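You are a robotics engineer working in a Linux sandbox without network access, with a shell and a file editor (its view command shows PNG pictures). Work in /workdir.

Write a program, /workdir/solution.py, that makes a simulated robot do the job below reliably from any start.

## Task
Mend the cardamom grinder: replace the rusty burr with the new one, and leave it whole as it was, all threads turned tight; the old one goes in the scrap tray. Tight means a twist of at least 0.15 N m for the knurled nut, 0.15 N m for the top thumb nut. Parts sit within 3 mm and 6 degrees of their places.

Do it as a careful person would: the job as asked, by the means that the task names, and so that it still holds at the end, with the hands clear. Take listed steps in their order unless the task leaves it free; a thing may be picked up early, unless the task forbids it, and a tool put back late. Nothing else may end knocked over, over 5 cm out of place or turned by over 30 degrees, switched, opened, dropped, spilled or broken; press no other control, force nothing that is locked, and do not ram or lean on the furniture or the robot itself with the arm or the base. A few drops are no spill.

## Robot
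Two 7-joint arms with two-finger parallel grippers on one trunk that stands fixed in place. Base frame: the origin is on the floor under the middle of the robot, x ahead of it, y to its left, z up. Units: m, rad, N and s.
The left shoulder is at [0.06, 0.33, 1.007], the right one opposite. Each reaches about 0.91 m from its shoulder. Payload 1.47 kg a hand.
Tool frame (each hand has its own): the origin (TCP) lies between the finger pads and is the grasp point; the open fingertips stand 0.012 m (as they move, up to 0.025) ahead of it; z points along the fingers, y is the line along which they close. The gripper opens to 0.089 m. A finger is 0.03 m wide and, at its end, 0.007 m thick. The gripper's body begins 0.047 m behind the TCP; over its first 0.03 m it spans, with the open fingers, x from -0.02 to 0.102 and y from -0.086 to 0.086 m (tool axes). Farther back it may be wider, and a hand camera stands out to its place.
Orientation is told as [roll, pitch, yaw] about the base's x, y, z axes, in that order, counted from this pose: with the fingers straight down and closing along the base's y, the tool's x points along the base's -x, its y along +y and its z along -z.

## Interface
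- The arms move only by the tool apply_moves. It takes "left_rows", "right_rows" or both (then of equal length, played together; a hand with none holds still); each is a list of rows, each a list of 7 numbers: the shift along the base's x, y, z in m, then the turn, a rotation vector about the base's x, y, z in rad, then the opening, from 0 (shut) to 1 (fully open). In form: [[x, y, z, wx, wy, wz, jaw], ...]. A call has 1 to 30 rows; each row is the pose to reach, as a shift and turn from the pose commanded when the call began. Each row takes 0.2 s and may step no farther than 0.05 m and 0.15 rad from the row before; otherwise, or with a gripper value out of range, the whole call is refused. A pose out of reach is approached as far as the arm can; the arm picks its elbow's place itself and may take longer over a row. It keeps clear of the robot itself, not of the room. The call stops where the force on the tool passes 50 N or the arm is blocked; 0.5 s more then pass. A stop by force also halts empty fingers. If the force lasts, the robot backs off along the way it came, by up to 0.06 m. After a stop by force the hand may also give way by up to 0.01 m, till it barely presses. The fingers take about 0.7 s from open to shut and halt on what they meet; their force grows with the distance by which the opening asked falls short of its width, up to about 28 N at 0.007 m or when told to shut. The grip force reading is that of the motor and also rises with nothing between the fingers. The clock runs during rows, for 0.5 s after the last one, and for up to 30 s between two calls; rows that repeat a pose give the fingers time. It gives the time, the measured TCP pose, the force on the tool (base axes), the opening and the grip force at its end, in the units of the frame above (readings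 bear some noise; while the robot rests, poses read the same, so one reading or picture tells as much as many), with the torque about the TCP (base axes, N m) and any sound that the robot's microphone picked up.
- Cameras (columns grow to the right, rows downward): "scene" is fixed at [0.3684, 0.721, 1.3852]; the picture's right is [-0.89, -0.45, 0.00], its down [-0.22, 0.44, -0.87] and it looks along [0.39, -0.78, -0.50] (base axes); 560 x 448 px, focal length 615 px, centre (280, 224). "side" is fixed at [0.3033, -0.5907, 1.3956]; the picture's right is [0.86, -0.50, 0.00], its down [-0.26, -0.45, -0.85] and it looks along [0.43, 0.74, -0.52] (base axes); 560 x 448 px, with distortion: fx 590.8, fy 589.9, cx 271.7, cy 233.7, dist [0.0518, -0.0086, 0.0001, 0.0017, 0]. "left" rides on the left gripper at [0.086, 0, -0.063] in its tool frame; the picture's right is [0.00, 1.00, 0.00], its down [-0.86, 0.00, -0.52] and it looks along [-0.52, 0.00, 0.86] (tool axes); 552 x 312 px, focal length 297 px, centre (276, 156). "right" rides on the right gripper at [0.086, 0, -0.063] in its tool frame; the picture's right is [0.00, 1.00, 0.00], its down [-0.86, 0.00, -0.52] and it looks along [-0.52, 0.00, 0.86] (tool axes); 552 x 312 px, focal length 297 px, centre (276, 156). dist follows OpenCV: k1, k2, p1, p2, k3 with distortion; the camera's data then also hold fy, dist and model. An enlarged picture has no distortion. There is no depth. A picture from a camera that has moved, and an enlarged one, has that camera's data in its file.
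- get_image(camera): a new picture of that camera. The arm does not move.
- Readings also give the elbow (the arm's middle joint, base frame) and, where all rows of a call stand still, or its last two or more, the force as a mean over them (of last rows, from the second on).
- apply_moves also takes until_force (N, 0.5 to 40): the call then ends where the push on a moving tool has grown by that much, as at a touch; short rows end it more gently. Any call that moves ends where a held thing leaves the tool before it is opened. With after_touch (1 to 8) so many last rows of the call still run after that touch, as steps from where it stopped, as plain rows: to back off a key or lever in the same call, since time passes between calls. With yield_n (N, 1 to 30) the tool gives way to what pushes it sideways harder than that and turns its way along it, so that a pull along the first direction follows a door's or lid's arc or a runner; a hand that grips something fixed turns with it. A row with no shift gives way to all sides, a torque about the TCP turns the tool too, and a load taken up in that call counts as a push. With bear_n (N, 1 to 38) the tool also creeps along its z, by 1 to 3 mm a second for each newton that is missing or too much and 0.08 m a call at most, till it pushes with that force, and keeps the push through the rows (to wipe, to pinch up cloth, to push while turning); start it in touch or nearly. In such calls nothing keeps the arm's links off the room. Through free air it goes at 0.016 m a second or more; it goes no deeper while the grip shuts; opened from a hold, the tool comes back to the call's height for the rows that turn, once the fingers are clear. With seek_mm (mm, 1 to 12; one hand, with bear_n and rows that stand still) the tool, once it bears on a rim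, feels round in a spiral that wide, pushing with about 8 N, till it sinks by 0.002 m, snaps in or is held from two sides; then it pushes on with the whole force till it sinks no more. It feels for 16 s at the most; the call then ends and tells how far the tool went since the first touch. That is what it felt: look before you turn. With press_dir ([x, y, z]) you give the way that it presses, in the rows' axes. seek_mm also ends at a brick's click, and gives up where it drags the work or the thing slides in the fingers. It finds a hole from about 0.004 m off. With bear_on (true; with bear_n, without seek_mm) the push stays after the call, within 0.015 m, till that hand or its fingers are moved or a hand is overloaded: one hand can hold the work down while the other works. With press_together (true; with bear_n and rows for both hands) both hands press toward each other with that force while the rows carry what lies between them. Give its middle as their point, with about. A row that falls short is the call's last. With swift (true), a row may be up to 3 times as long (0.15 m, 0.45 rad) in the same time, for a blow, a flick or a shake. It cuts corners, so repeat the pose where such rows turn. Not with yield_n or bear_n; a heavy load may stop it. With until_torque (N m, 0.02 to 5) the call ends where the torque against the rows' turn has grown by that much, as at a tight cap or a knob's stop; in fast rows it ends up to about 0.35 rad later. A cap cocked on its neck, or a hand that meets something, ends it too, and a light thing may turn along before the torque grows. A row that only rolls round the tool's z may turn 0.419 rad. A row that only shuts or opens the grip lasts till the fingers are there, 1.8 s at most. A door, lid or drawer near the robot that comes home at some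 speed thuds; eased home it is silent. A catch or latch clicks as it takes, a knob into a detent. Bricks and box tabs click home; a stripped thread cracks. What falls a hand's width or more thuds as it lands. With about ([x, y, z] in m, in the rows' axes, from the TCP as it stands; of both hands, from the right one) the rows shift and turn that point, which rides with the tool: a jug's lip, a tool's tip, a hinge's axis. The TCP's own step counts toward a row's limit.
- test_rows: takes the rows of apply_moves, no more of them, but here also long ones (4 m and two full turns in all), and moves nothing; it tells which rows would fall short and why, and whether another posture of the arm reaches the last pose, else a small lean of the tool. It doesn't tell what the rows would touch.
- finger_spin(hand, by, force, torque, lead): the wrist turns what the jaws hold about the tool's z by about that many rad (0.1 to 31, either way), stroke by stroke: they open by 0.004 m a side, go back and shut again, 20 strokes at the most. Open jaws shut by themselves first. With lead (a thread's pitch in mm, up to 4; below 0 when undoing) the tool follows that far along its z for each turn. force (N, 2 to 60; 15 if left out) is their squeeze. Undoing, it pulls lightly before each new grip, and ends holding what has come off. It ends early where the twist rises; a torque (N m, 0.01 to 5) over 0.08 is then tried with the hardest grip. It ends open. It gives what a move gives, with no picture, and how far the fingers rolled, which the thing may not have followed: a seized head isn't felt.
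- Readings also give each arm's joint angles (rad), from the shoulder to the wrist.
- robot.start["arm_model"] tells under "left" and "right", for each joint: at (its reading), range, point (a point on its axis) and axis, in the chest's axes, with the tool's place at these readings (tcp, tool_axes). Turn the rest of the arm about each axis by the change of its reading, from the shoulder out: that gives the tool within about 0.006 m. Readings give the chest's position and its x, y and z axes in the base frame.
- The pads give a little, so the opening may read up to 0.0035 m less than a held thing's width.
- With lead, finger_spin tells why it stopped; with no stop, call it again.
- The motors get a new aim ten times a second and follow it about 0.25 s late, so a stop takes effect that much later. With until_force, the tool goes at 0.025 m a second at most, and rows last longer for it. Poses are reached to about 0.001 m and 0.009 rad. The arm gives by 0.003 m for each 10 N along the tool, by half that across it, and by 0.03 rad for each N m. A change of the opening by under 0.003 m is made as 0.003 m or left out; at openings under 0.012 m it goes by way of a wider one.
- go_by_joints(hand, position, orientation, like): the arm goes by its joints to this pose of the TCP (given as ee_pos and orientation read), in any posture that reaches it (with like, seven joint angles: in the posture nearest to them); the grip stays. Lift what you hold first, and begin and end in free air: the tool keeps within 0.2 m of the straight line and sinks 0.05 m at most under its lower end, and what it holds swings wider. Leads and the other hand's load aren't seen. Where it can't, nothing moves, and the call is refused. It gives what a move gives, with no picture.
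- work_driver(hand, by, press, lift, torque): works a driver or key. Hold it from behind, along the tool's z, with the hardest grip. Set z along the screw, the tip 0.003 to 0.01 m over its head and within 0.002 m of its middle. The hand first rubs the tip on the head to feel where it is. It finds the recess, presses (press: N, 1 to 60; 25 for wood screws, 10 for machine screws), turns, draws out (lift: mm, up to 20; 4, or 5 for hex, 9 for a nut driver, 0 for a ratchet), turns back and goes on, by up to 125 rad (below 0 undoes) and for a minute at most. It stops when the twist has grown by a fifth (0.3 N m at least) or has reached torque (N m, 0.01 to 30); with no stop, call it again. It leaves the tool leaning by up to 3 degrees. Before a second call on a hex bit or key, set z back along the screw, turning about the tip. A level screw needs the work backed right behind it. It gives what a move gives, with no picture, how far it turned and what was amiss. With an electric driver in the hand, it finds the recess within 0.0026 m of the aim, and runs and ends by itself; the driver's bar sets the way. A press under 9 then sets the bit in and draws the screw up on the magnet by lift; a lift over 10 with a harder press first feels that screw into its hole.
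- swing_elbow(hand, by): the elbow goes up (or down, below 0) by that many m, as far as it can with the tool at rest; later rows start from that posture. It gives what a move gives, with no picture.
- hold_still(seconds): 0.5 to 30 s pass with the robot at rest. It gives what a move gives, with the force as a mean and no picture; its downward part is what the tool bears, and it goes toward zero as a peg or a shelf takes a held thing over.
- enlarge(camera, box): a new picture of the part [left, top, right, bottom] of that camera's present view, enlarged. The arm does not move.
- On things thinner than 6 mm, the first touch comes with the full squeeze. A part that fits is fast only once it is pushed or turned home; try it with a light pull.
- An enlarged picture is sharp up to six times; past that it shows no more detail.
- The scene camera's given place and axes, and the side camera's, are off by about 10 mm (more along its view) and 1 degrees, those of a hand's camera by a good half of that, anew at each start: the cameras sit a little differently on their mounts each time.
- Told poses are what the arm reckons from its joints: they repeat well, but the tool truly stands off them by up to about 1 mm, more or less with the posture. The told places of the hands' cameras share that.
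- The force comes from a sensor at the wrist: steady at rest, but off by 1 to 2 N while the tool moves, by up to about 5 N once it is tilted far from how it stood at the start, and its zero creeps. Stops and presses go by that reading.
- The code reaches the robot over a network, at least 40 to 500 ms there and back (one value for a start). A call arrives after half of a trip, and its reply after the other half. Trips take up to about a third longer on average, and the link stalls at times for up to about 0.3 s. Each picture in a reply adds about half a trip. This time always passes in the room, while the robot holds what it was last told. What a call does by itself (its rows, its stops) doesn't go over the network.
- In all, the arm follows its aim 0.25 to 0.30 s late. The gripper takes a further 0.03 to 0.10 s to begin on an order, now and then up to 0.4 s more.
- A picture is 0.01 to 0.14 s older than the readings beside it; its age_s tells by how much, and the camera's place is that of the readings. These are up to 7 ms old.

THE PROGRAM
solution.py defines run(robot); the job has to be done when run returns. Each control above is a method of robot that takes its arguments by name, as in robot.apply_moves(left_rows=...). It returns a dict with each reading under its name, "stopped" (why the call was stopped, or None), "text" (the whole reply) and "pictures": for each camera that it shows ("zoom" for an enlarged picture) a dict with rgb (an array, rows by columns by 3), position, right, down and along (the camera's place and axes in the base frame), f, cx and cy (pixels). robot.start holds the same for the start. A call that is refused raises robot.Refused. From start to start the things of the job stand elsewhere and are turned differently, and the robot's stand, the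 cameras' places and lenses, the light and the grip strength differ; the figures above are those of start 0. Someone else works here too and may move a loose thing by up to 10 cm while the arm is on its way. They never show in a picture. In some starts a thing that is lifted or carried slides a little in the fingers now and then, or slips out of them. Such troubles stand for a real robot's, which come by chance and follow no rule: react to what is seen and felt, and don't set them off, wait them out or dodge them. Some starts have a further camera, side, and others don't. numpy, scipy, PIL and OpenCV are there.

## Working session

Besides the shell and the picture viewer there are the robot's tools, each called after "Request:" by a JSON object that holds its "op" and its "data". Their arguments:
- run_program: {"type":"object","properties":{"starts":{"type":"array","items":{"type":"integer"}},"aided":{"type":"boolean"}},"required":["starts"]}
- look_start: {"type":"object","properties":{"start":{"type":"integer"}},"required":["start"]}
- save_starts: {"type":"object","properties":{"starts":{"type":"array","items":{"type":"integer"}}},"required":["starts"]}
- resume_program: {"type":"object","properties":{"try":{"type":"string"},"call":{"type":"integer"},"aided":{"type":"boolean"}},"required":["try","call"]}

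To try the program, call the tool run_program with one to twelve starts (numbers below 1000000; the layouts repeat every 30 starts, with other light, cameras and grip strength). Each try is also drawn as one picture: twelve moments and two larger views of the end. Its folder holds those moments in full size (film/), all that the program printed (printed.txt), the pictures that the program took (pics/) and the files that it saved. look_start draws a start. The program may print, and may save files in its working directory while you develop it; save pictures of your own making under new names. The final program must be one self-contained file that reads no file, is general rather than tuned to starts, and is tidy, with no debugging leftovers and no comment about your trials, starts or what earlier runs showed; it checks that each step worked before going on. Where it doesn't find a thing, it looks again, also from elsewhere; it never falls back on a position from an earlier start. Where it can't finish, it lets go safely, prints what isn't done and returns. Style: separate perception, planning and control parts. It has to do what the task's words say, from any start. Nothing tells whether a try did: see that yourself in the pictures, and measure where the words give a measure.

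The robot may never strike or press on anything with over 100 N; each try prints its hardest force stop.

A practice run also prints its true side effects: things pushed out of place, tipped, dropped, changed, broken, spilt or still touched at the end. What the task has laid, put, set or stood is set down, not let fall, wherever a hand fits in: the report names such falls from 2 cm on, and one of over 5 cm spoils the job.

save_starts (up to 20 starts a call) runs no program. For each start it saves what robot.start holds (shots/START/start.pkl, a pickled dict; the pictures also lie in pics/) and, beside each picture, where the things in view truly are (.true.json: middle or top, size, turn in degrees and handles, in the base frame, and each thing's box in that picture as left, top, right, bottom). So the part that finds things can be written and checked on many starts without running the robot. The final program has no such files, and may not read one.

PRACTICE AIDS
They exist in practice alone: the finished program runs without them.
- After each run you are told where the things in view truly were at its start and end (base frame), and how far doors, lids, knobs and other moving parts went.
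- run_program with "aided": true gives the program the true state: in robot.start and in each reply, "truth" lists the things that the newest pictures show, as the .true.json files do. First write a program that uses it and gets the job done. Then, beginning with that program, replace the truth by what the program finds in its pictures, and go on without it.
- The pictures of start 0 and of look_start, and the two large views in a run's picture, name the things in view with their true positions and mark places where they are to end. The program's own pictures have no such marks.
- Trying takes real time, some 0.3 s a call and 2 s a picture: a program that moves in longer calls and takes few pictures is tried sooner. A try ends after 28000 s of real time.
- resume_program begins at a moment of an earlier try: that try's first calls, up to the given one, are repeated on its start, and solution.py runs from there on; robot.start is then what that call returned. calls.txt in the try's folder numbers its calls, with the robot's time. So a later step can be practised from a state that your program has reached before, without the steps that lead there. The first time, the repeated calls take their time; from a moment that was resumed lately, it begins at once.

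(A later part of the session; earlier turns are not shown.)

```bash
    def resume_from(self, path):
        """After a stop, find where on the path the commanded pose has come to rest."""
        fine = [a.towards(b, s) for a, b in zip(path, path[1:]) for s in span(0, 1, 0.05)]
        tool = self.tool
        near = min(fine, key=lambda pose: np.linalg.norm(pose.p - tool.p)
                   + 0.05 * np.linalg.norm(pose.frame.R - tool.R))
        measured = self.measured_pose(near)
        if apart(near.p, tool.p) > 1.5 * MM or abs(near.lean - measured.lean) > 0.02:
            return measured
        return near.at_height(tool.p[2])

    def play(self, poses, jaws=None, **guards):
        """Run one row for each pose. Tells whether the arm was stopped on the way."""
        jaws = jaws or [self.jaw] * len(poses)
        while poses:
            rows = self.rows(poses, jaws)
            self.reading = self.robot.apply_moves(left_rows=rows, **guards)
            path, self.jaw = [self.aim, *poses[:len(rows)]], jaws[len(rows) - 1]
            poses, jaws = poses[len(rows):], jaws[len(rows):]
            stopped = bool(self.reading['stopped'])
            self.aim = self.resume_from(path) if stopped else path[-1]
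            if self.gripped and self.opening < self.gripped - 0.006:
                self.gripped = None
                raise Slipped('it left the fingers')
            if stopped:
                return True
        return False

    def rows(self, poses, jaws):
        """The rows for as many of the poses as go into one call."""
        rows, back = [], self.aim.frame.R.T
        rolling = all(pose.lean == self.aim.lean == 0 for pose in poses[:30])
        for pose, jaw in zip(poses[:30], jaws):
            if rolling:
                spin = UP * (pose.heading - self.aim.heading)
            else:
                spin = Rotation.from_matrix(pose.frame.R @ back).as_rotvec()
                if rows and np.linalg.norm(spin - rows[-1][3:6]) > 0.148:
                    break
            rows.append(np.array([*(pose.p - self.aim.p), *spin, min(1, jaw / FULL_OPENING)]).tolist())
        return rows

    def move(self, way, step, **guards):
        """Follow straight lines through the poses, by at most a step in each row."""
        way = [self.aim, *way]
        legs = [max(np.linalg.norm(b.p - a.p) / step, 1e-6,
                    np.hypot(b.heading - a.heading, b.lean - a.lean) / self.TURN_STEP)
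                for a, b in zip(way, way[1:])]
        ends = np.cumsum([0, *legs])
        poses = []
        for at in span(0, ends[-1], 1)[1:-1]:
            leg = np.searchsorted(ends, at) - 1
            poses.append(way[leg].towards(way[leg + 1], (at - ends[leg]) / legs[leg]))
        return self.play(poses + way[-1:], **guards)

    def fly(self, way, step):
        """Move through free air, and make sure of having got there."""
        for _ in range(2):
            if self.move(way, step):
                raise Mishap('the arm was stopped on its way')
            measured = self.measured_pose(self.aim)
            if (np.linalg.norm(measured.p - self.aim.p) < 2.5 * MM
                    and np.linalg.norm(self.tool.R - self.aim.frame.R) < 0.04):
                return
            self.aim, way = measured, way[-1:]
        if np.linalg.norm(self.aim.p - way[-1].p) > 0.005:
            raise Mishap('the arm does not reach that far')

    def lower(self, pose, force=3.5):
        """Creep to the pose till something is felt. Tells how far above it the tool ended."""
        self.move([pose], 0.003, until_force=force)
        return self.tool.p[2] - pose.p[2]

    def open(self, width):
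        self.gripped = None
        self.play([self.aim], [width])

    def shut_on(self, width, poses=()):
        """Shut the jaws, after going through any poses, on something this wide."""
        poses = list(poses) or [self.aim]
        self.play(poses, [self.jaw] * (len(poses) - 1) + [0.0])
        if abs(self.opening - width) > 0.004:
            raise Mishap('the jaws did not close on it')
        self.gripped = self.opening

    def yield_sideways(self, unloaded):
        """Move till something gripped that can't move aside pushes no more."""
        for _ in range(3):
            push = (self.force - unloaded) * [1, 1, 0]
            if np.linalg.norm(push) < 2:
                return
            self.play([self.aim.shifted(np.clip(push * 0.2 * MM, -2 * MM, 2 * MM))])

    def rolled(self, angle, rise, step=ROLL_STEP):
        """The poses that roll the upright tool by an angle while it rises."""
        end = Pose(self.aim.p + UP * rise, self.aim.heading + angle, 0.0)
        return [self.aim.towards(end, s) for s in span(0, 1, step / max(abs(angle), step))[1:]]

    def regrip(self, part, wrist):
        """Let go of a nut, roll the wrist to this angle and grip the nut again."""
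        poses = [self.aim, *self.rolled(wrist - self.wrist, 0.0)]
        self.gripped, self.jaw = None, part.width + 0.010
        self.shut_on(part.width, poses + poses[-1:])

    def unscrew(self, nut, turns):
        """Turn a nut off its thread; it is on by about so many turns. Ends holding it."""
        unloaded, done = self.force, 0.0
        while done < 2 * np.pi * (THREAD_TURNS + 4):
            self.regrip(nut, -WRIST_RANGE)
            self.yield_sideways(unloaded)
            angle = WRIST_RANGE - self.wrist
            self.play(self.rolled(angle, nut.pitch * angle / (2 * np.pi)))
            done += angle
            if done > 2 * np.pi * turns + 1:
                low = self.aim
                held_back = self.move([low.shifted(UP * 0.005)], 0.001, until_force=5)
                if not held_back and self.force[2] - unloaded[2] > -2.5:
                    return
                self.move([low], 0.002)
        raise Stuck(f'the {nut.name} does not come off')

    def run_down(self, nut, turns):
        """Turn a nut down its thread till it meets resistance, due in about so many turns."""
        unloaded, left = self.force, 2 * np.pi * turns - 1.0
        while left > -2 * np.pi * 2.5:
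            if self.wrist < 0.6 - WRIST_RANGE or not self.gripped:
                self.regrip(nut, WRIST_RANGE)
                self.yield_sideways(unloaded)
            angle = self.wrist + WRIST_RANGE
            angle, step = (min(angle, left), self.ROLL_STEP) if left > 0.3 else (min(angle, 3), 0.12)
            sink = nut.pitch * angle / (2 * np.pi) * (self.force[2] - unloaded[2] < 5)
            if self.play(self.rolled(-angle, -sink, step), until_torque=0.08):
                return
            left -= angle
        raise Mishap('it does not take to its thread')

    def tighten(self, nut):
        """Twist a nut that has run down, in small steps. Tells the twist that it has borne."""
        self.open(nut.width + 0.010)
        unloaded = self.twist
        self.regrip(nut, max(self.wrist, 2 - WRIST_RANGE))
        twists = [0.0]
        while len(twists) < 40:
            step = 0.07 if twists[-1] < 0.1 else 0.035
            self.play(self.rolled(-step, 0.0) * 3)
            twists.append(self.twist - unloaded)
            borne = max(map(min, twists, twists[1:]))
            if borne >= nut.twist or self.wrist < -WRIST_RANGE:
                break
            if borne > TIGHT + 0.02 and len(twists) > 10 and min(twists[-8:]) > borne - 0.04:
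                break
        return borne


E
cat > src/60_job.py <<'E'
# ======================================================================================
# The job
# ======================================================================================

Load = namedtuple('Load', 'part in_hand')


class Job:
    FIRST_GUESS = np.array([0.695, 0.07, 0.74])
    ATTEMPTS = 7
    CRANK_DRAG = 0.17

    def __init__(self, robot):
        self.arm, self.camera, self.scene = Arm(robot), Camera(robot), Scene()
        self.load = None
        self.yaws = {}
        self.done = []

    # ---- Seeing ------------------------------------------------------------------------

    def dressed(self, view):
        self.arm.align(view.tool)
        view.in_the_way = [Thing(finger_solids(self.arm.opening), view.tool)]
        if self.load:
            view.in_the_way += self.load.part.at(view.tool * self.load.in_hand)
        return view

    def look(self, point, radius):
        return self.dressed(self.camera.close_up(self.arm.tool, point, radius))

    def overviews(self):
        """Overviews of the work from one lookout after another."""
        for pose in lookouts(self.scene.mat.p if self.scene.mat else self.FIRST_GUESS):
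            if self.scene.body:
                self.travel(pose, FULL_OPENING)
            else:
                self.arm.unfold(pose)
            yield self.dressed(self.camera.overview())

    def get_bearings(self):
        """Find the grinder, learn from it how the camera sits, and then find the rest."""
        scene = self.scene
        self.arm.clear_other_arm()
        for overview in self.overviews():
            scene.mat, scene.mat_halves = find_mat(overview, self.FIRST_GUESS[2]) or (None, None)
            fit = scene.mat and find_grinder(overview, scene)
            if borne_out(fit, 0.5):
                break
        else:
            raise Stuck('the grinder is not to be seen')
        scene.body = fit.frame
        self.calibrate_camera()
        overview.camera = overview.told * self.camera.mount
        scene.mat, scene.mat_halves = find_mat(overview, scene.body.p[2])
        if not self.take_stock(overview, [NEW_BURR]):
            self.survey([NEW_BURR])

    def calibrate_camera(self):
        scene = self.scene
        for _ in range(3):
            sightings = []
            for pose in calibration_poses(scene.body):
                if pose.lean == self.arm.aim.lean == 0 and apart(pose.p, self.arm.aim.p) < 0.003:
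                    self.arm.play(self.arm.rolled(pose.heading - self.arm.aim.heading, 0.0))
                else:
                    self.arm.fly([pose], 0.045)
                view = self.look(scene.body.p + UP * 0.12, 0.085)
                fit = track(view, scene.grinder, scene.body, 0.02 if sightings else 0.035,
                            LOOSELY * [1, 1, 2, 0.3, 0.3, 1], rises=span(-0.024, 0.024, 0.006))
                if not sightings:
                    scene.body = Frame.upright(fit.frame.p, fit.frame.yaw)
                    for part in (HOPPER, CRANK):
                        place = fit.frame * scene.stack[part]
                        place = best_yaw(view, part.at(place), place)
                        place = refine(view, part.at, place, STANDING, scene.things([part])).frame
                        scene.stack[part] = Frame.upright(UP * part.seat, place.yaw - fit.frame.yaw)
                if borne_out(fit, 0.5):
                    sightings.append((view, Frame(fit.frame.p, fit.frame.R)))
            if len(sightings) == 4:
                self.camera.mount, scene.body, miss = calibrate(sightings, scene.grinder)
                if miss < 0.8:
                    self.yaws = {part: frame.yaw for part, frame in scene.stack.items()}
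                    return
            fit = find_grinder(next(self.overviews()), scene)
            scene.body = fit.frame if borne_out(fit, 0.5) else scene.body
        raise Stuck('the pictures of the grinder do not agree')

    def take_stock(self, view, missing):
        """Note where an overview shows the things. Tells whether it leaves none missing."""
        scene = self.scene
        fit = track_grinder(view, scene)
        if not borne_out(fit):
            fit = find_grinder(view, scene)
        if not borne_out(fit):
            return False
        scene.body = Frame.upright((*fit.frame.p[:2], scene.mat.p[2]), fit.frame.yaw)
        tray = find_tray(view, scene.mat.p[2])
        scene.tray = tray or scene.tray
        for part in list(scene.loose):
            fit = track_loose(view, scene, part, 0.004)
            if borne_out(fit):
                scene.loose[part] = fit.frame
            else:
                scene.forget(part)
                missing.append(part)
        for part in list(missing):
            fit = find_loose(view, scene, part, scene.mat.p, 0.42)
            if borne_out(fit, 0.65):
                scene.loose[part] = fit.frame
                missing.remove(part)
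        return tray is not None and not missing

    def survey(self, missing=()):
        """Look over the whole work, from one place after another, till all is accounted for."""
        missing = list(missing)
        for view in self.overviews():
            if self.take_stock(view, missing):
                return
        if missing or not self.scene.tray:
            raise Stuck(f'the {missing[0].name if missing else "tray"} is not to be seen')

    def sight_grinder(self, view):
        fit = track_grinder(view, self.scene)
        if not borne_out(fit, 0.5):
            self.survey()
            raise Mishap('the grinder was not where it had been')
        self.scene.body = fit.frame

    def sight_on_shaft(self, part, pose):
        """Look at a part from over the shaft; note and tell whether it is on it."""
        scene = self.scene
        self.travel(self.over_shaft(pose), part.opening)
        view = self.look(scene.body.p + UP * max(part.seat, 0.09), 0.062)
        expected = scene.stack.get(part, Frame(UP * part.seat))
        self.sight_grinder(view)
        fit = track_on_shaft(view, scene, part, expected.p[2] - 0.002, expected.p[2] + 0.002,
                             scene.body.yaw + expected.yaw, 0.4)
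        if not borne_out(fit):
            fit = track_on_shaft(view, scene, part, part.seat - 0.002, SHAFT_TOP,
                                 scene.body.yaw, np.pi)
        scene.forget(part)
        if borne_out(fit):
            scene.stack[part] = scene.body.inverse() * fit.frame
        return borne_out(fit)

    def sight_load(self, view):
        """Measure how the held part sits in the fingers."""
        part, in_hand = self.load
        view.in_the_way = view.in_the_way[:1]
        fit = track(view, part.at, view.tool * in_hand, 0.005, LOOSELY,
                    rises=span(-0.008, 0.002, 0.001))
        if borne_out(fit, 0.45):
            self.load = Load(part, view.tool.inverse() * fit.frame)
        view.in_the_way += part.at(view.tool * self.load.in_hand)

    # ---- Moving about ------------------------------------------------------------------

    def travel(self, goal, opening=None):
        """Go to a pose round or over the things; with a part in hand, low and gently."""
        arm, goal = self.arm, within_reach(goal)
        if self.load:
            points = np.vstack([hand_points(arm.opening),
                                self.load.in_hand.out(self.load.part.surface)])
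            margin, gap, step = 0.014, 0.006, 0.024
        else:
            points = hand_points(max(arm.opening, opening))
            margin, gap, step = 0.020, 0.020, 0.045
            if opening > arm.jaw + 0.02:
                self.rise()
            arm.jaw = opening
        terrain = Terrain(self.scene, self.scene.things())
        arm.fly(plan_path(terrain, points, arm.aim, goal, margin, gap), step)

    def rise(self, height=0.0):
        """Draw the open fingers straight up, out of the things and at least to this height."""
        arm, terrain = self.arm, Terrain(self.scene, self.scene.things(), known=0.2)
        cloud = arm.aim.frame.out(hand_points(arm.opening)) - arm.aim.p
        lift = max(terrain.lift(cloud, arm.aim.p, 0.020) + 0.015, height - arm.aim.p[2])
        if lift > 0:
            arm.fly([within_reach(arm.aim.shifted(UP * lift * s)) for s in (0.5, 1)], 0.03)

    def over_shaft(self, pose):
        return pose.at_height(self.scene.body.p[2] + 0.208)

    def working_lean(self, part):
        frame = self.scene.body * Frame.upright(UP * part.seat, self.yaws.get(part, 0.0))
        return plan_shaft_grasp(self.scene, part, frame).lean

    # ---- Taking and putting ------------------------------------------------------------

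    def reach_down(self, part, frame, grasp):
        """Bring the open fingers down round a part."""
        self.arm.fly([grasp.at_height(self.arm.aim.p[2]), grasp.shifted(
            UP * (min(part.height, 0.025 + part.grip) - part.grip + 0.004))][-2:], 0.03)
        if self.arm.lower(grasp) > 0.003:
            raise Mishap('the fingers met something')

    def hold(self, part, frame):
        self.scene.forget(part)
        self.load = Load(part, self.arm.tool.inverse() * frame)

    def take_off(self, part):
        """Take a part off the shaft."""
        arm, scene = self.arm, self.scene
        if not self.sight_on_shaft(part, plan_shaft_grasp(scene, part, scene.place_of(part))):
            raise Mishap('it is not on the shaft')
        frame = scene.place_of(part)
        if part.pitch:
            frame = Frame.upright((*scene.body.p[:2], frame.p[2]))
        grasp = plan_shaft_grasp(scene, part, frame)
        self.reach_down(part, frame, grasp)
        if part.pitch:
            turns = THREAD_TURNS - max(0.0, scene.stack[part].p[2] - part.seat - MM) / part.pitch
            arm.unscrew(part, turns)
            frame = Frame.upright(frame.p + arm.aim.p - grasp.p)
        else:
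            unloaded = arm.force
            arm.shut_on(part.width)
            arm.yield_sideways(unloaded)
        self.hold(part, frame)
        top = arm.aim.shifted(UP * (scene.body.p[2] + OVER_SHAFT - frame.p[2]))
        arm.fly([top], 0.012)

    def pick_up(self, part, lean):
        """Pick up a part that stands loose; tells whether it could be with this lean."""
        arm, scene = self.arm, self.scene
        for _ in range(4):
            frame = scene.loose[part]
            terrain = Terrain(scene, scene.things(without=[part]))
            grasp, _ = plan_pick(scene, terrain, part, frame, lean)
            if grasp is None:
                raise Stuck(f'there is no room to grip the {part.name}')
            self.travel(grasp.shifted(UP * (HOVER - min(part.grip, 0.02))), part.opening)
            fit = track_loose(self.look(frame.p + UP * part.height / 2, 0.06), scene, part, 0.008)
            if not borne_out(fit):
                self.survey()
                continue
            scene.loose[part] = fit.frame
            swing = wrap(fit.frame.yaw - frame.yaw) if part.period else 0.0
            if apart(fit.frame.p, frame.p) < 0.004 and abs(swing) < 0.1:
                break
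        else:
            raise Mishap('it is not where it seemed to be')
        grasp = grasp_pose(part, fit.frame.p, grasp.heading + swing, grasp.lean)
        self.reach_down(part, fit.frame, grasp)
        arm.shut_on(part.width)
        self.hold(part, fit.frame)
        arm.fly([arm.aim.shifted(UP * 0.012)], 0.012)
        return grasp.lean == lean

    def set_down(self, spot, ground):
        """Stand the held part on a spot, if the ground there has the colour that it should."""
        arm, scene, part = self.arm, self.scene, self.load.part
        pose = placing_pose(self.load.in_hand, *spot)
        self.travel(pose.shifted(UP * 0.062 - 0.02 * level(spot.heading)))
        view = self.look(spot.foot + UP * 0.03, 0.07)
        self.sight_load(view)
        footprint = Frame.upright(*spot).out(underside(part.surface) * [1, 1, 0])
        around = np.vstack([footprint + shift for shift in circle(0.005, 4)]
                           + [spot.foot + circle(part.width / 2 + 0.014, 24)])
        around = around[scene.on_mat(around, 0.003)]
        if not ground_looks(view, ground, around, scene.grinder(scene.body) + [
                thing for thing in scene.strewn() if ground is is_blue]):
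            self.survey()
            raise Mishap('the place for it had changed')
        pose = placing_pose(self.load.in_hand, *spot)
        self.travel(pose.shifted(UP * 0.012))
        for _ in range(3):
            if arm.lower(pose.shifted(-UP * 0.005), 2.5) < 0.008:
                break
        else:
            arm.fly([pose.shifted(UP * 0.03)], 0.012)
            self.survey()
            raise Mishap('something is under it')
        frame = self.let_go()
        scene.loose[part] = Frame.upright((*frame.p[:2], spot.foot[2]), frame.yaw)
        self.rise(arm.aim.p[2] + 0.05)
        fit = track_loose(self.look(spot.foot + UP * part.height / 2, 0.06), scene, part, 0.008)
        if not borne_out(fit):
            scene.forget(part)
            raise Mishap('it does not stand where it was put')
        scene.loose[part] = fit.frame

    def let_go(self):
        """Open the fingers; tells where the part was."""
        part, in_hand = self.load
        frame, self.load = self.arm.tool * in_hand, None
        self.arm.open(part.opening)
        return frame

    def park(self):
        """Stand the held part on the mat, leaving room for those still to come off."""
        part = self.load.part
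        later = [other for other in self.scene.stack
                 if other is not RUSTY_BURR and RUSTY_BURR in self.scene.stack]
        leans = {other: self.working_lean(other) for other in later}
        lean = placing_pose(self.load.in_hand, np.zeros(3), 0.0).lean
        spots = plan_parking(self.scene, {**leans, part: lean}) or plan_parking(self.scene, {part: lean})
        if not spots:
            raise Stuck(f'there is no room on the mat for the {part.name}')
        self.set_down(spots[part], is_blue)

    def insertion_pose(self, height, yaw, nudge=(0.0, 0.0, 0.0)):
        """The pose that holds the part on the shaft's axis with its foot at this height."""
        part, in_hand = self.load
        body = self.scene.body
        foot = body.p + UP * height + nudge
        askew = (placing_pose(in_hand, foot, 0.0).frame * in_hand).yaw
        headings = shaft_headings(self.scene, part, body.yaw + yaw - askew)
        top = body.p + UP * OVER_SHAFT
        return placing_pose(in_hand, foot, max(
            headings, key=lambda h: min(0.002, spare_reach(*placing_pose(in_hand, top, h)))))

    def put_on(self, yaw):
        """Slide the held part down the shaft to its seat, or a nut to the start of its thread."""
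        arm, scene, part = self.arm, self.scene, self.load.part
        self.travel(self.insertion_pose(OVER_SHAFT + 0.002, yaw))
        view = self.look(scene.body.p + UP * 0.15, 0.06)
        self.sight_load(view)
        self.sight_grinder(view)
        arm.fly([within_reach(self.insertion_pose(SHAFT_TOP + 0.004, yaw))], 0.012)
        rest = part.seat + THREAD_TURNS * part.pitch
        for nudge in (np.zeros(3), np.zeros(3), *circle(1.2 * MM, 5), *circle(2.2 * MM, 6)):
            goal = self.insertion_pose(rest - 0.003, yaw, nudge)
            if apart(goal.p, arm.aim.p) > 0.8 * MM:
                arm.move([arm.aim.shifted(UP * 0.002), goal.at_height(arm.aim.p[2] + 0.002)], 0.002)
            if arm.lower(goal) < 0.0055:
                break
        else:
            arm.fly([self.insertion_pose(OVER_SHAFT, yaw)], 0.012)
            raise Mishap('it does not go onto the shaft')
        if part.pitch:
            self.start_thread()
        frame = self.let_go()
        scene.stack[part] = Frame.upright(UP * rest, frame.yaw - scene.body.yaw)

    def start_thread(self):
        """Give the held nut a first part of a turn about its own axis."""
        arm, in_hand = self.arm, self.load.in_hand
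        foot = (arm.aim.frame * in_hand).p - UP * 0.7 * MM
        arm.move([placing_pose(in_hand, foot, arm.aim.heading - angle)
                  for angle in span(0, 1.0, 0.25)], 0.003)

    def screw_home(self, nut):
        """Run a nut that is on the shaft down its thread, and tighten it."""
        arm, scene = self.arm, self.scene
        frame = Frame(scene.body.p + UP * scene.stack[nut].p[2])
        grasp = grasp_pose(nut, frame.p, azimuth(frame.p), 0.0)
        if np.linalg.norm(arm.aim.p - grasp.p) > 0.012:
            self.travel(self.over_shaft(grasp), nut.opening)
            self.reach_down(nut, frame, grasp)
        else:
            arm.fly([grasp._replace(heading=arm.aim.heading)], 0.003)
        arm.run_down(nut, (frame.p[2] - scene.body.p[2] - nut.seat) / nut.pitch - 0.2)
        scene.stack[nut] = Frame(UP * nut.seat)
        twist = arm.tighten(nut)
        arm.open(nut.opening)
        if twist < TIGHT + 0.02:
            raise Mishap(f'it bore a twist of only {twist:.2f} N m')
        print(f'The {nut.name} is tight: {twist:.2f} N m.')

    # ---- The steps ---------------------------------------------------------------------

    def take(self, part):
        """Get the part into the fingers, held as the shaft needs it."""
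        if self.load:
            return
        if part in self.scene.stack:
            self.take_off(part)
        elif not self.pick_up(part, self.working_lean(part)):
            self.park()
            if not self.pick_up(part, self.working_lean(part)):
                raise Mishap('it could not be gripped the right way')

    def remove(self, part):
        self.take(part)
        self.park()

    def scrap(self, part):
        self.take(part)
        spot = plan_scrapping(self.scene, part, placing_pose(self.load.in_hand, np.zeros(3), 0).lean)
        if spot is None:
            raise Stuck('the tray is out of reach')
        self.set_down(spot, is_red)

    def seated(self, part, slack=0.0):
        frame = self.scene.stack.get(part)
        return (frame is not None and -0.002 < frame.p[2] - part.seat < 0.002 + slack
                and apart(frame.p, (0, 0)) < 0.0025 and frame.tilt < (0.17 if part is CRANK else 0.07))

    def fit(self, part):
        arm, scene = self.arm, self.scene
        if not self.seated(part, THREAD_TURNS * part.pitch):
            self.take(part)
            self.put_on(self.yaws.get(part, 0.0) + self.CRANK_DRAG * (part is CRANK))
        if part.pitch:
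            self.screw_home(part)
        pose = plan_shaft_grasp(scene, part, scene.place_of(part))
        self.rise()
        if not (self.sight_on_shaft(part, pose) and self.seated(part)):
            raise Mishap('it does not sit on its seat')

    def recover(self, part, mishap):
        """Find out how things stand after a mishap."""
        arm, scene = self.arm, self.scene
        if isinstance(mishap, Slipped):
            self.load = None
            scene.forget(part)
        if self.load:
            return
        arm.open(min(FULL_OPENING, max(arm.opening, part.width) + 0.013))
        self.rise()
        if part in scene.loose:
            self.survey()
        elif not self.sight_on_shaft(part, plan_shaft_grasp(scene, part, scene.body)):
            self.survey([part])

    def persist(self, step, part):
        """Carry out a step, trying again after each mishap."""
        mishap = None
        for _ in range(self.ATTEMPTS):
            try:
                if mishap:
                    self.recover(part, mishap)
                step(part)
                self.done.append((step.__name__, part))
                return
            except Mishap as trouble:
                print(f'Trouble with the {part.name}: {trouble}.')
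                mishap = trouble
        raise Stuck(f'the {part.name} gave trouble again and again')

    def steps(self):
        return ([(self.remove, part) for part in reversed(ABOVE_BURR)] + [(self.scrap, RUSTY_BURR)]
                + [(self.fit, part) for part in (NEW_BURR, *ABOVE_BURR)])

    def work(self):
        self.get_bearings()
        for step, part in self.steps():
            self.persist(step, part)

    def withdraw(self):
        """Put down what is held and take the hand away from the work."""
        if self.load:
            self.park()
        if self.scene.body:
            self.arm.open(self.arm.opening + 0.013)
            self.rise()
            self.travel(next(lookouts(self.scene.mat.p)), FULL_OPENING)


def run(robot):
    job = Job(robot)
    for stage in (job.work, job.withdraw):
        try:
            stage()
        except (Mishap, Stuck, robot.Refused) as reason:
            print(f'Stopped: {reason}.')
    undone = [f'{step.__name__} the {part.name}' for step, part in job.steps()
              if (step.__name__, part) not in job.done]
    print('Not done: ' + ', '.join(undone) + '.' if undone else 'The grinder is mended.')
E
cat > dev/harness.py <<'E'


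# ------------------------------------------------------------------ dev harness
import pickle, sys, time, traceback, inspect
_run = run
_N = {'cardamom grinder body': None, 'top thumb nut': THUMB_NUT, 'grinder crank': CRANK, 'knurled nut': KNURLED_NUT,
      'grinder hopper': HOPPER, 'grinding ring': RING, 'rusty burr': RUSTY_BURR, 'new burr': NEW_BURR}
_NAME = {v: k for k, v in _N.items()}
_C = {p: np.array([0.0305 * (p is CRANK), 0, {CRANK: .030, HOPPER: .058, KNURLED_NUT: .01}.get(p, p.height) / 2]) for p in _NAME if p}
class Spy:
    def __init__(s, robot):
        s.r, s.start, s.Refused = robot, robot.start, robot.Refused
        s.T = {t['name']: t for t in robot.start.get('truth', [])}; s.rec = []; s.job = None; s.last = {}; s.n = 0; s.t = 0; s.cpu = time.process_time()
    def where(s):
        return '>'.join(f.function for f in inspect.stack(0)[::-1] if f.function in WHERE)[-48:]
    def cmp(s, part, f):
        t = s.T.get(_NAME[part])
        if not t or not AIDED: return np.round(f.p, 4), round(np.degrees(f.yaw), 1), round(np.degrees(f.tilt), 1)
        c = f.out(_C[part]) if part else f.p
        e = (c - t['centre']) * 1000
        if not part: e[2] = (c[2] - .737) * 1000
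        return f"e={np.round(e, 1)} yaw={np.degrees(f.yaw):.1f}/{t['yaw']} tilt={np.degrees(f.tilt):.1f}/{t['tilt']}"
    def diffs(s):
        j = s.job; sc = j.scene
        now = {None: sc.body} if sc.body else {}
        now.update(sc.loose)
        if sc.body: now.update(sc.stack)
        for p, f in now.items():
            if s.last.get(p) is not f:
                s.last[p] = f; print('      ~', p.name if p else 'body', 'stack' if p in sc.stack else '', s.cmp(p, sc.place_of(p) if p else f), np.round(f.p * 1000, 1) if p in sc.stack else '')
        if j.load and s.last.get('load') is not j.load:
            s.last['load'] = j.load; print('      ~ load', j.load.part.name, np.round(j.load.in_hand.p * 1000, 1), s.cmp(j.load.part, j.arm.tool * j.load.in_hand))
    def __getattr__(s, name):
        fn = getattr(s.r, name)
        def call(**k):
            s.diffs(); cpu = time.process_time() - s.cpu; s.n += 1
            r = fn(**k); j = s.job; s.t = r.get('time', s.t)
            old = dict(s.T)
            for t in r.get('truth', []): s.T[t['name']] = t
            if r.get('pictures'):
                pic = dict(list(r['pictures'].values())[0]); pic['rgb'] = cv2.imencode('.jpg', pic['rgb'], [cv2.IMWRITE_JPEG_QUALITY, 98, cv2.IMWRITE_JPEG_SAMPLING_FACTOR, cv2.IMWRITE_JPEG_SAMPLING_FACTOR_444])[1]
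                fr = lambda f: f and (f.p, f.R)
                s.rec.append(dict(tag=s.where(), n=s.n, pic=pic, w=j.arm.opening, T=dict(s.T), mount=fr(j.camera.mount), load=j.load and (j.load.part.name, fr(j.load.in_hand)),
                    body=fr(j.scene.body), mat=fr(j.scene.mat), halves=j.scene.mat_halves, tray=fr(j.scene.tray), stack={p.name: fr(f) for p, f in j.scene.stack.items()}, loose={p.name: fr(f) for p, f in j.scene.loose.items()}))
                print(f'{s.n} pic{len(s.rec) - 1} {s.where()}' + (f' cpu={cpu:.1f}' if cpu > .5 else ''))
            elif 'left_ee_pos' in r:
                ex = [l[:60] for l in r['text'].split('\n') if l and not l.startswith(('left', 'right_', 'time', 'chest'))]
                ch = [f"{n[-7:]}{t['centre'] if 'centre' in t else t['top']}y{t['yaw']:.0f}t{t.get('tilt')}" for n, t in s.T.items() if n in old and t != old[n] and n != 'scrap']
                print(f"{s.n} t={s.t} {s.where()} r{len(k.get('left_rows', []))} p={r['left_ee_pos']} q7={r['left_joint angles'][6]} F={r['left_force']} Mz={r['left_moment'][2]} w={r['left_grip_width']}", *ch, *ex, f'cpu={cpu:.1f}' if cpu > .5 else '')
            s.cpu = time.process_time(); return r
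        return call
WHERE = {n for c in (Job, Arm) for n in vars(c)} - {'play', 'move', 'persist', 'work', 'look', 'take', '__init__', 'fly'}
def _logged(name):
    f = globals()[name]
    def g(*a, **k):
        r = f(*a, **k)
        if isinstance(r, Fit): print(f'      {name} sup={r.support:.2f} n={r.count}')
        elif name == 'calibrate': print('      mount', np.round(r[0].p * 1000, 1), np.round(np.degrees(Rotation.from_matrix(r[0].R).as_rotvec()), 2), 'miss', round(r[2], 2))
        else: print('     ', name, r if not isinstance(r, dict) else {p.name: (np.round(v.foot[:2], 3).tolist(), round(v.heading, 2)) for p, v in r.items()})
        return r
    globals()[name] = g
for _n in ('track', 'find_loose', 'find_grinder', 'calibrate', 'plan_parking', 'plan_scrapping', 'ground_looks'): _logged(_n)
def run(robot):
    global AIDED
    AIDED = 'truth' in robot.start
    out = sys.stdout; sys.stdout = open('log.txt', 'w', buffering=1); np.set_printoptions(suppress=True, precision=4)
    spy = Spy(robot); init = Job.__init__
    def init2(self, r): spy.job = self; init(self, r)
    Job.__init__ = init2
    try: _run(spy); spy.diffs()
    except Exception: traceback.print_exc(file=sys.stdout); traceback.print_exc(file=out, limit=-2)
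    pickle.dump(spy.rec, open('rec.pkl', 'wb')); sys.stdout.close(); sys.stdout = out
    print(*[l[:110] for l in open('log.txt') if l.startswith(('Trouble', 'Stopped', 'Not done', 'The '))][-8:], 't =', spy.t, sep='')
E
cat > build.sh <<'E'
#!/bin/sh
# build.sh            -> final solution.py ; build.sh dev [extra.py] -> with logging harness (+ experiment)
cd /workdir; cat src/*.py > solution.py
[ "$1" = dev ] && cat dev/harness.py $2 >> solution.py
python3 -c "import ast;ast.parse(open('solution.py').read())" && python3 -B -c "import solution" && wc -l solution.py
E
chmod +x build.sh; cat > dev/x_survey.py <<'E'
def _work(self):
    self.get_bearings(); print('      mat',self.scene.mat.p,np.degrees(self.scene.mat.yaw),self.scene.mat_halves,'tray',self.scene.tray.p,np.degrees(self.scene.tray.yaw))
Job.work=_work; Job.withdraw=lambda s:None; Job.steps=lambda s:[]
E
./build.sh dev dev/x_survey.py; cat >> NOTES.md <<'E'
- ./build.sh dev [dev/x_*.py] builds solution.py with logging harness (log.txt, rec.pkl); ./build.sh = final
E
```

```text
1725 solution.py
```

```bash
cd /workdir && ls && wc -l src/* dev/* && cat build.sh
```

```text
build.sh
dev
m.png
m2.png
m_scene.png
mont.py
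pics
runs
shots
solution.py
src
start0
summ.py
top.txt
   107 src/10_geometry.py
   232 src/20_models.py
   150 src/30_edges.py
   216 src/32_finding.py
   253 src/40_planning.py
   230 src/50_control.py
   461 src/60_job.py
   266 dev/aided.py
   101 dev/ba.py
    28 dev/dims.py
    21 dev/e1.py
    18 dev/e2.py
     8 dev/e3.py
    11 dev/e4.py
    34 dev/e5.py
     4 dev/eng.py
    73 dev/harness.py
    14 dev/kin.py
    59 dev/lib0.py
    30 dev/lib1.py
     4 dev/mounts.pkl
     5 dev/recs.py
     7 dev/t_plan.py
     9 dev/v1.py
     3 dev/x_survey.py
  2344 total
#!/bin/sh
# build.sh            -> final solution.py ; build.sh dev [extra.py] -> with logging harness (+ experiment)
cd /workdir; cat src/*.py > solution.py
[ "$1" = dev ] && cat dev/harness.py $2 >> solution.py
python3 -c "import ast;ast.parse(open('solution.py').read())" && python3 -B -c "import solution" && wc -l solution.py
```

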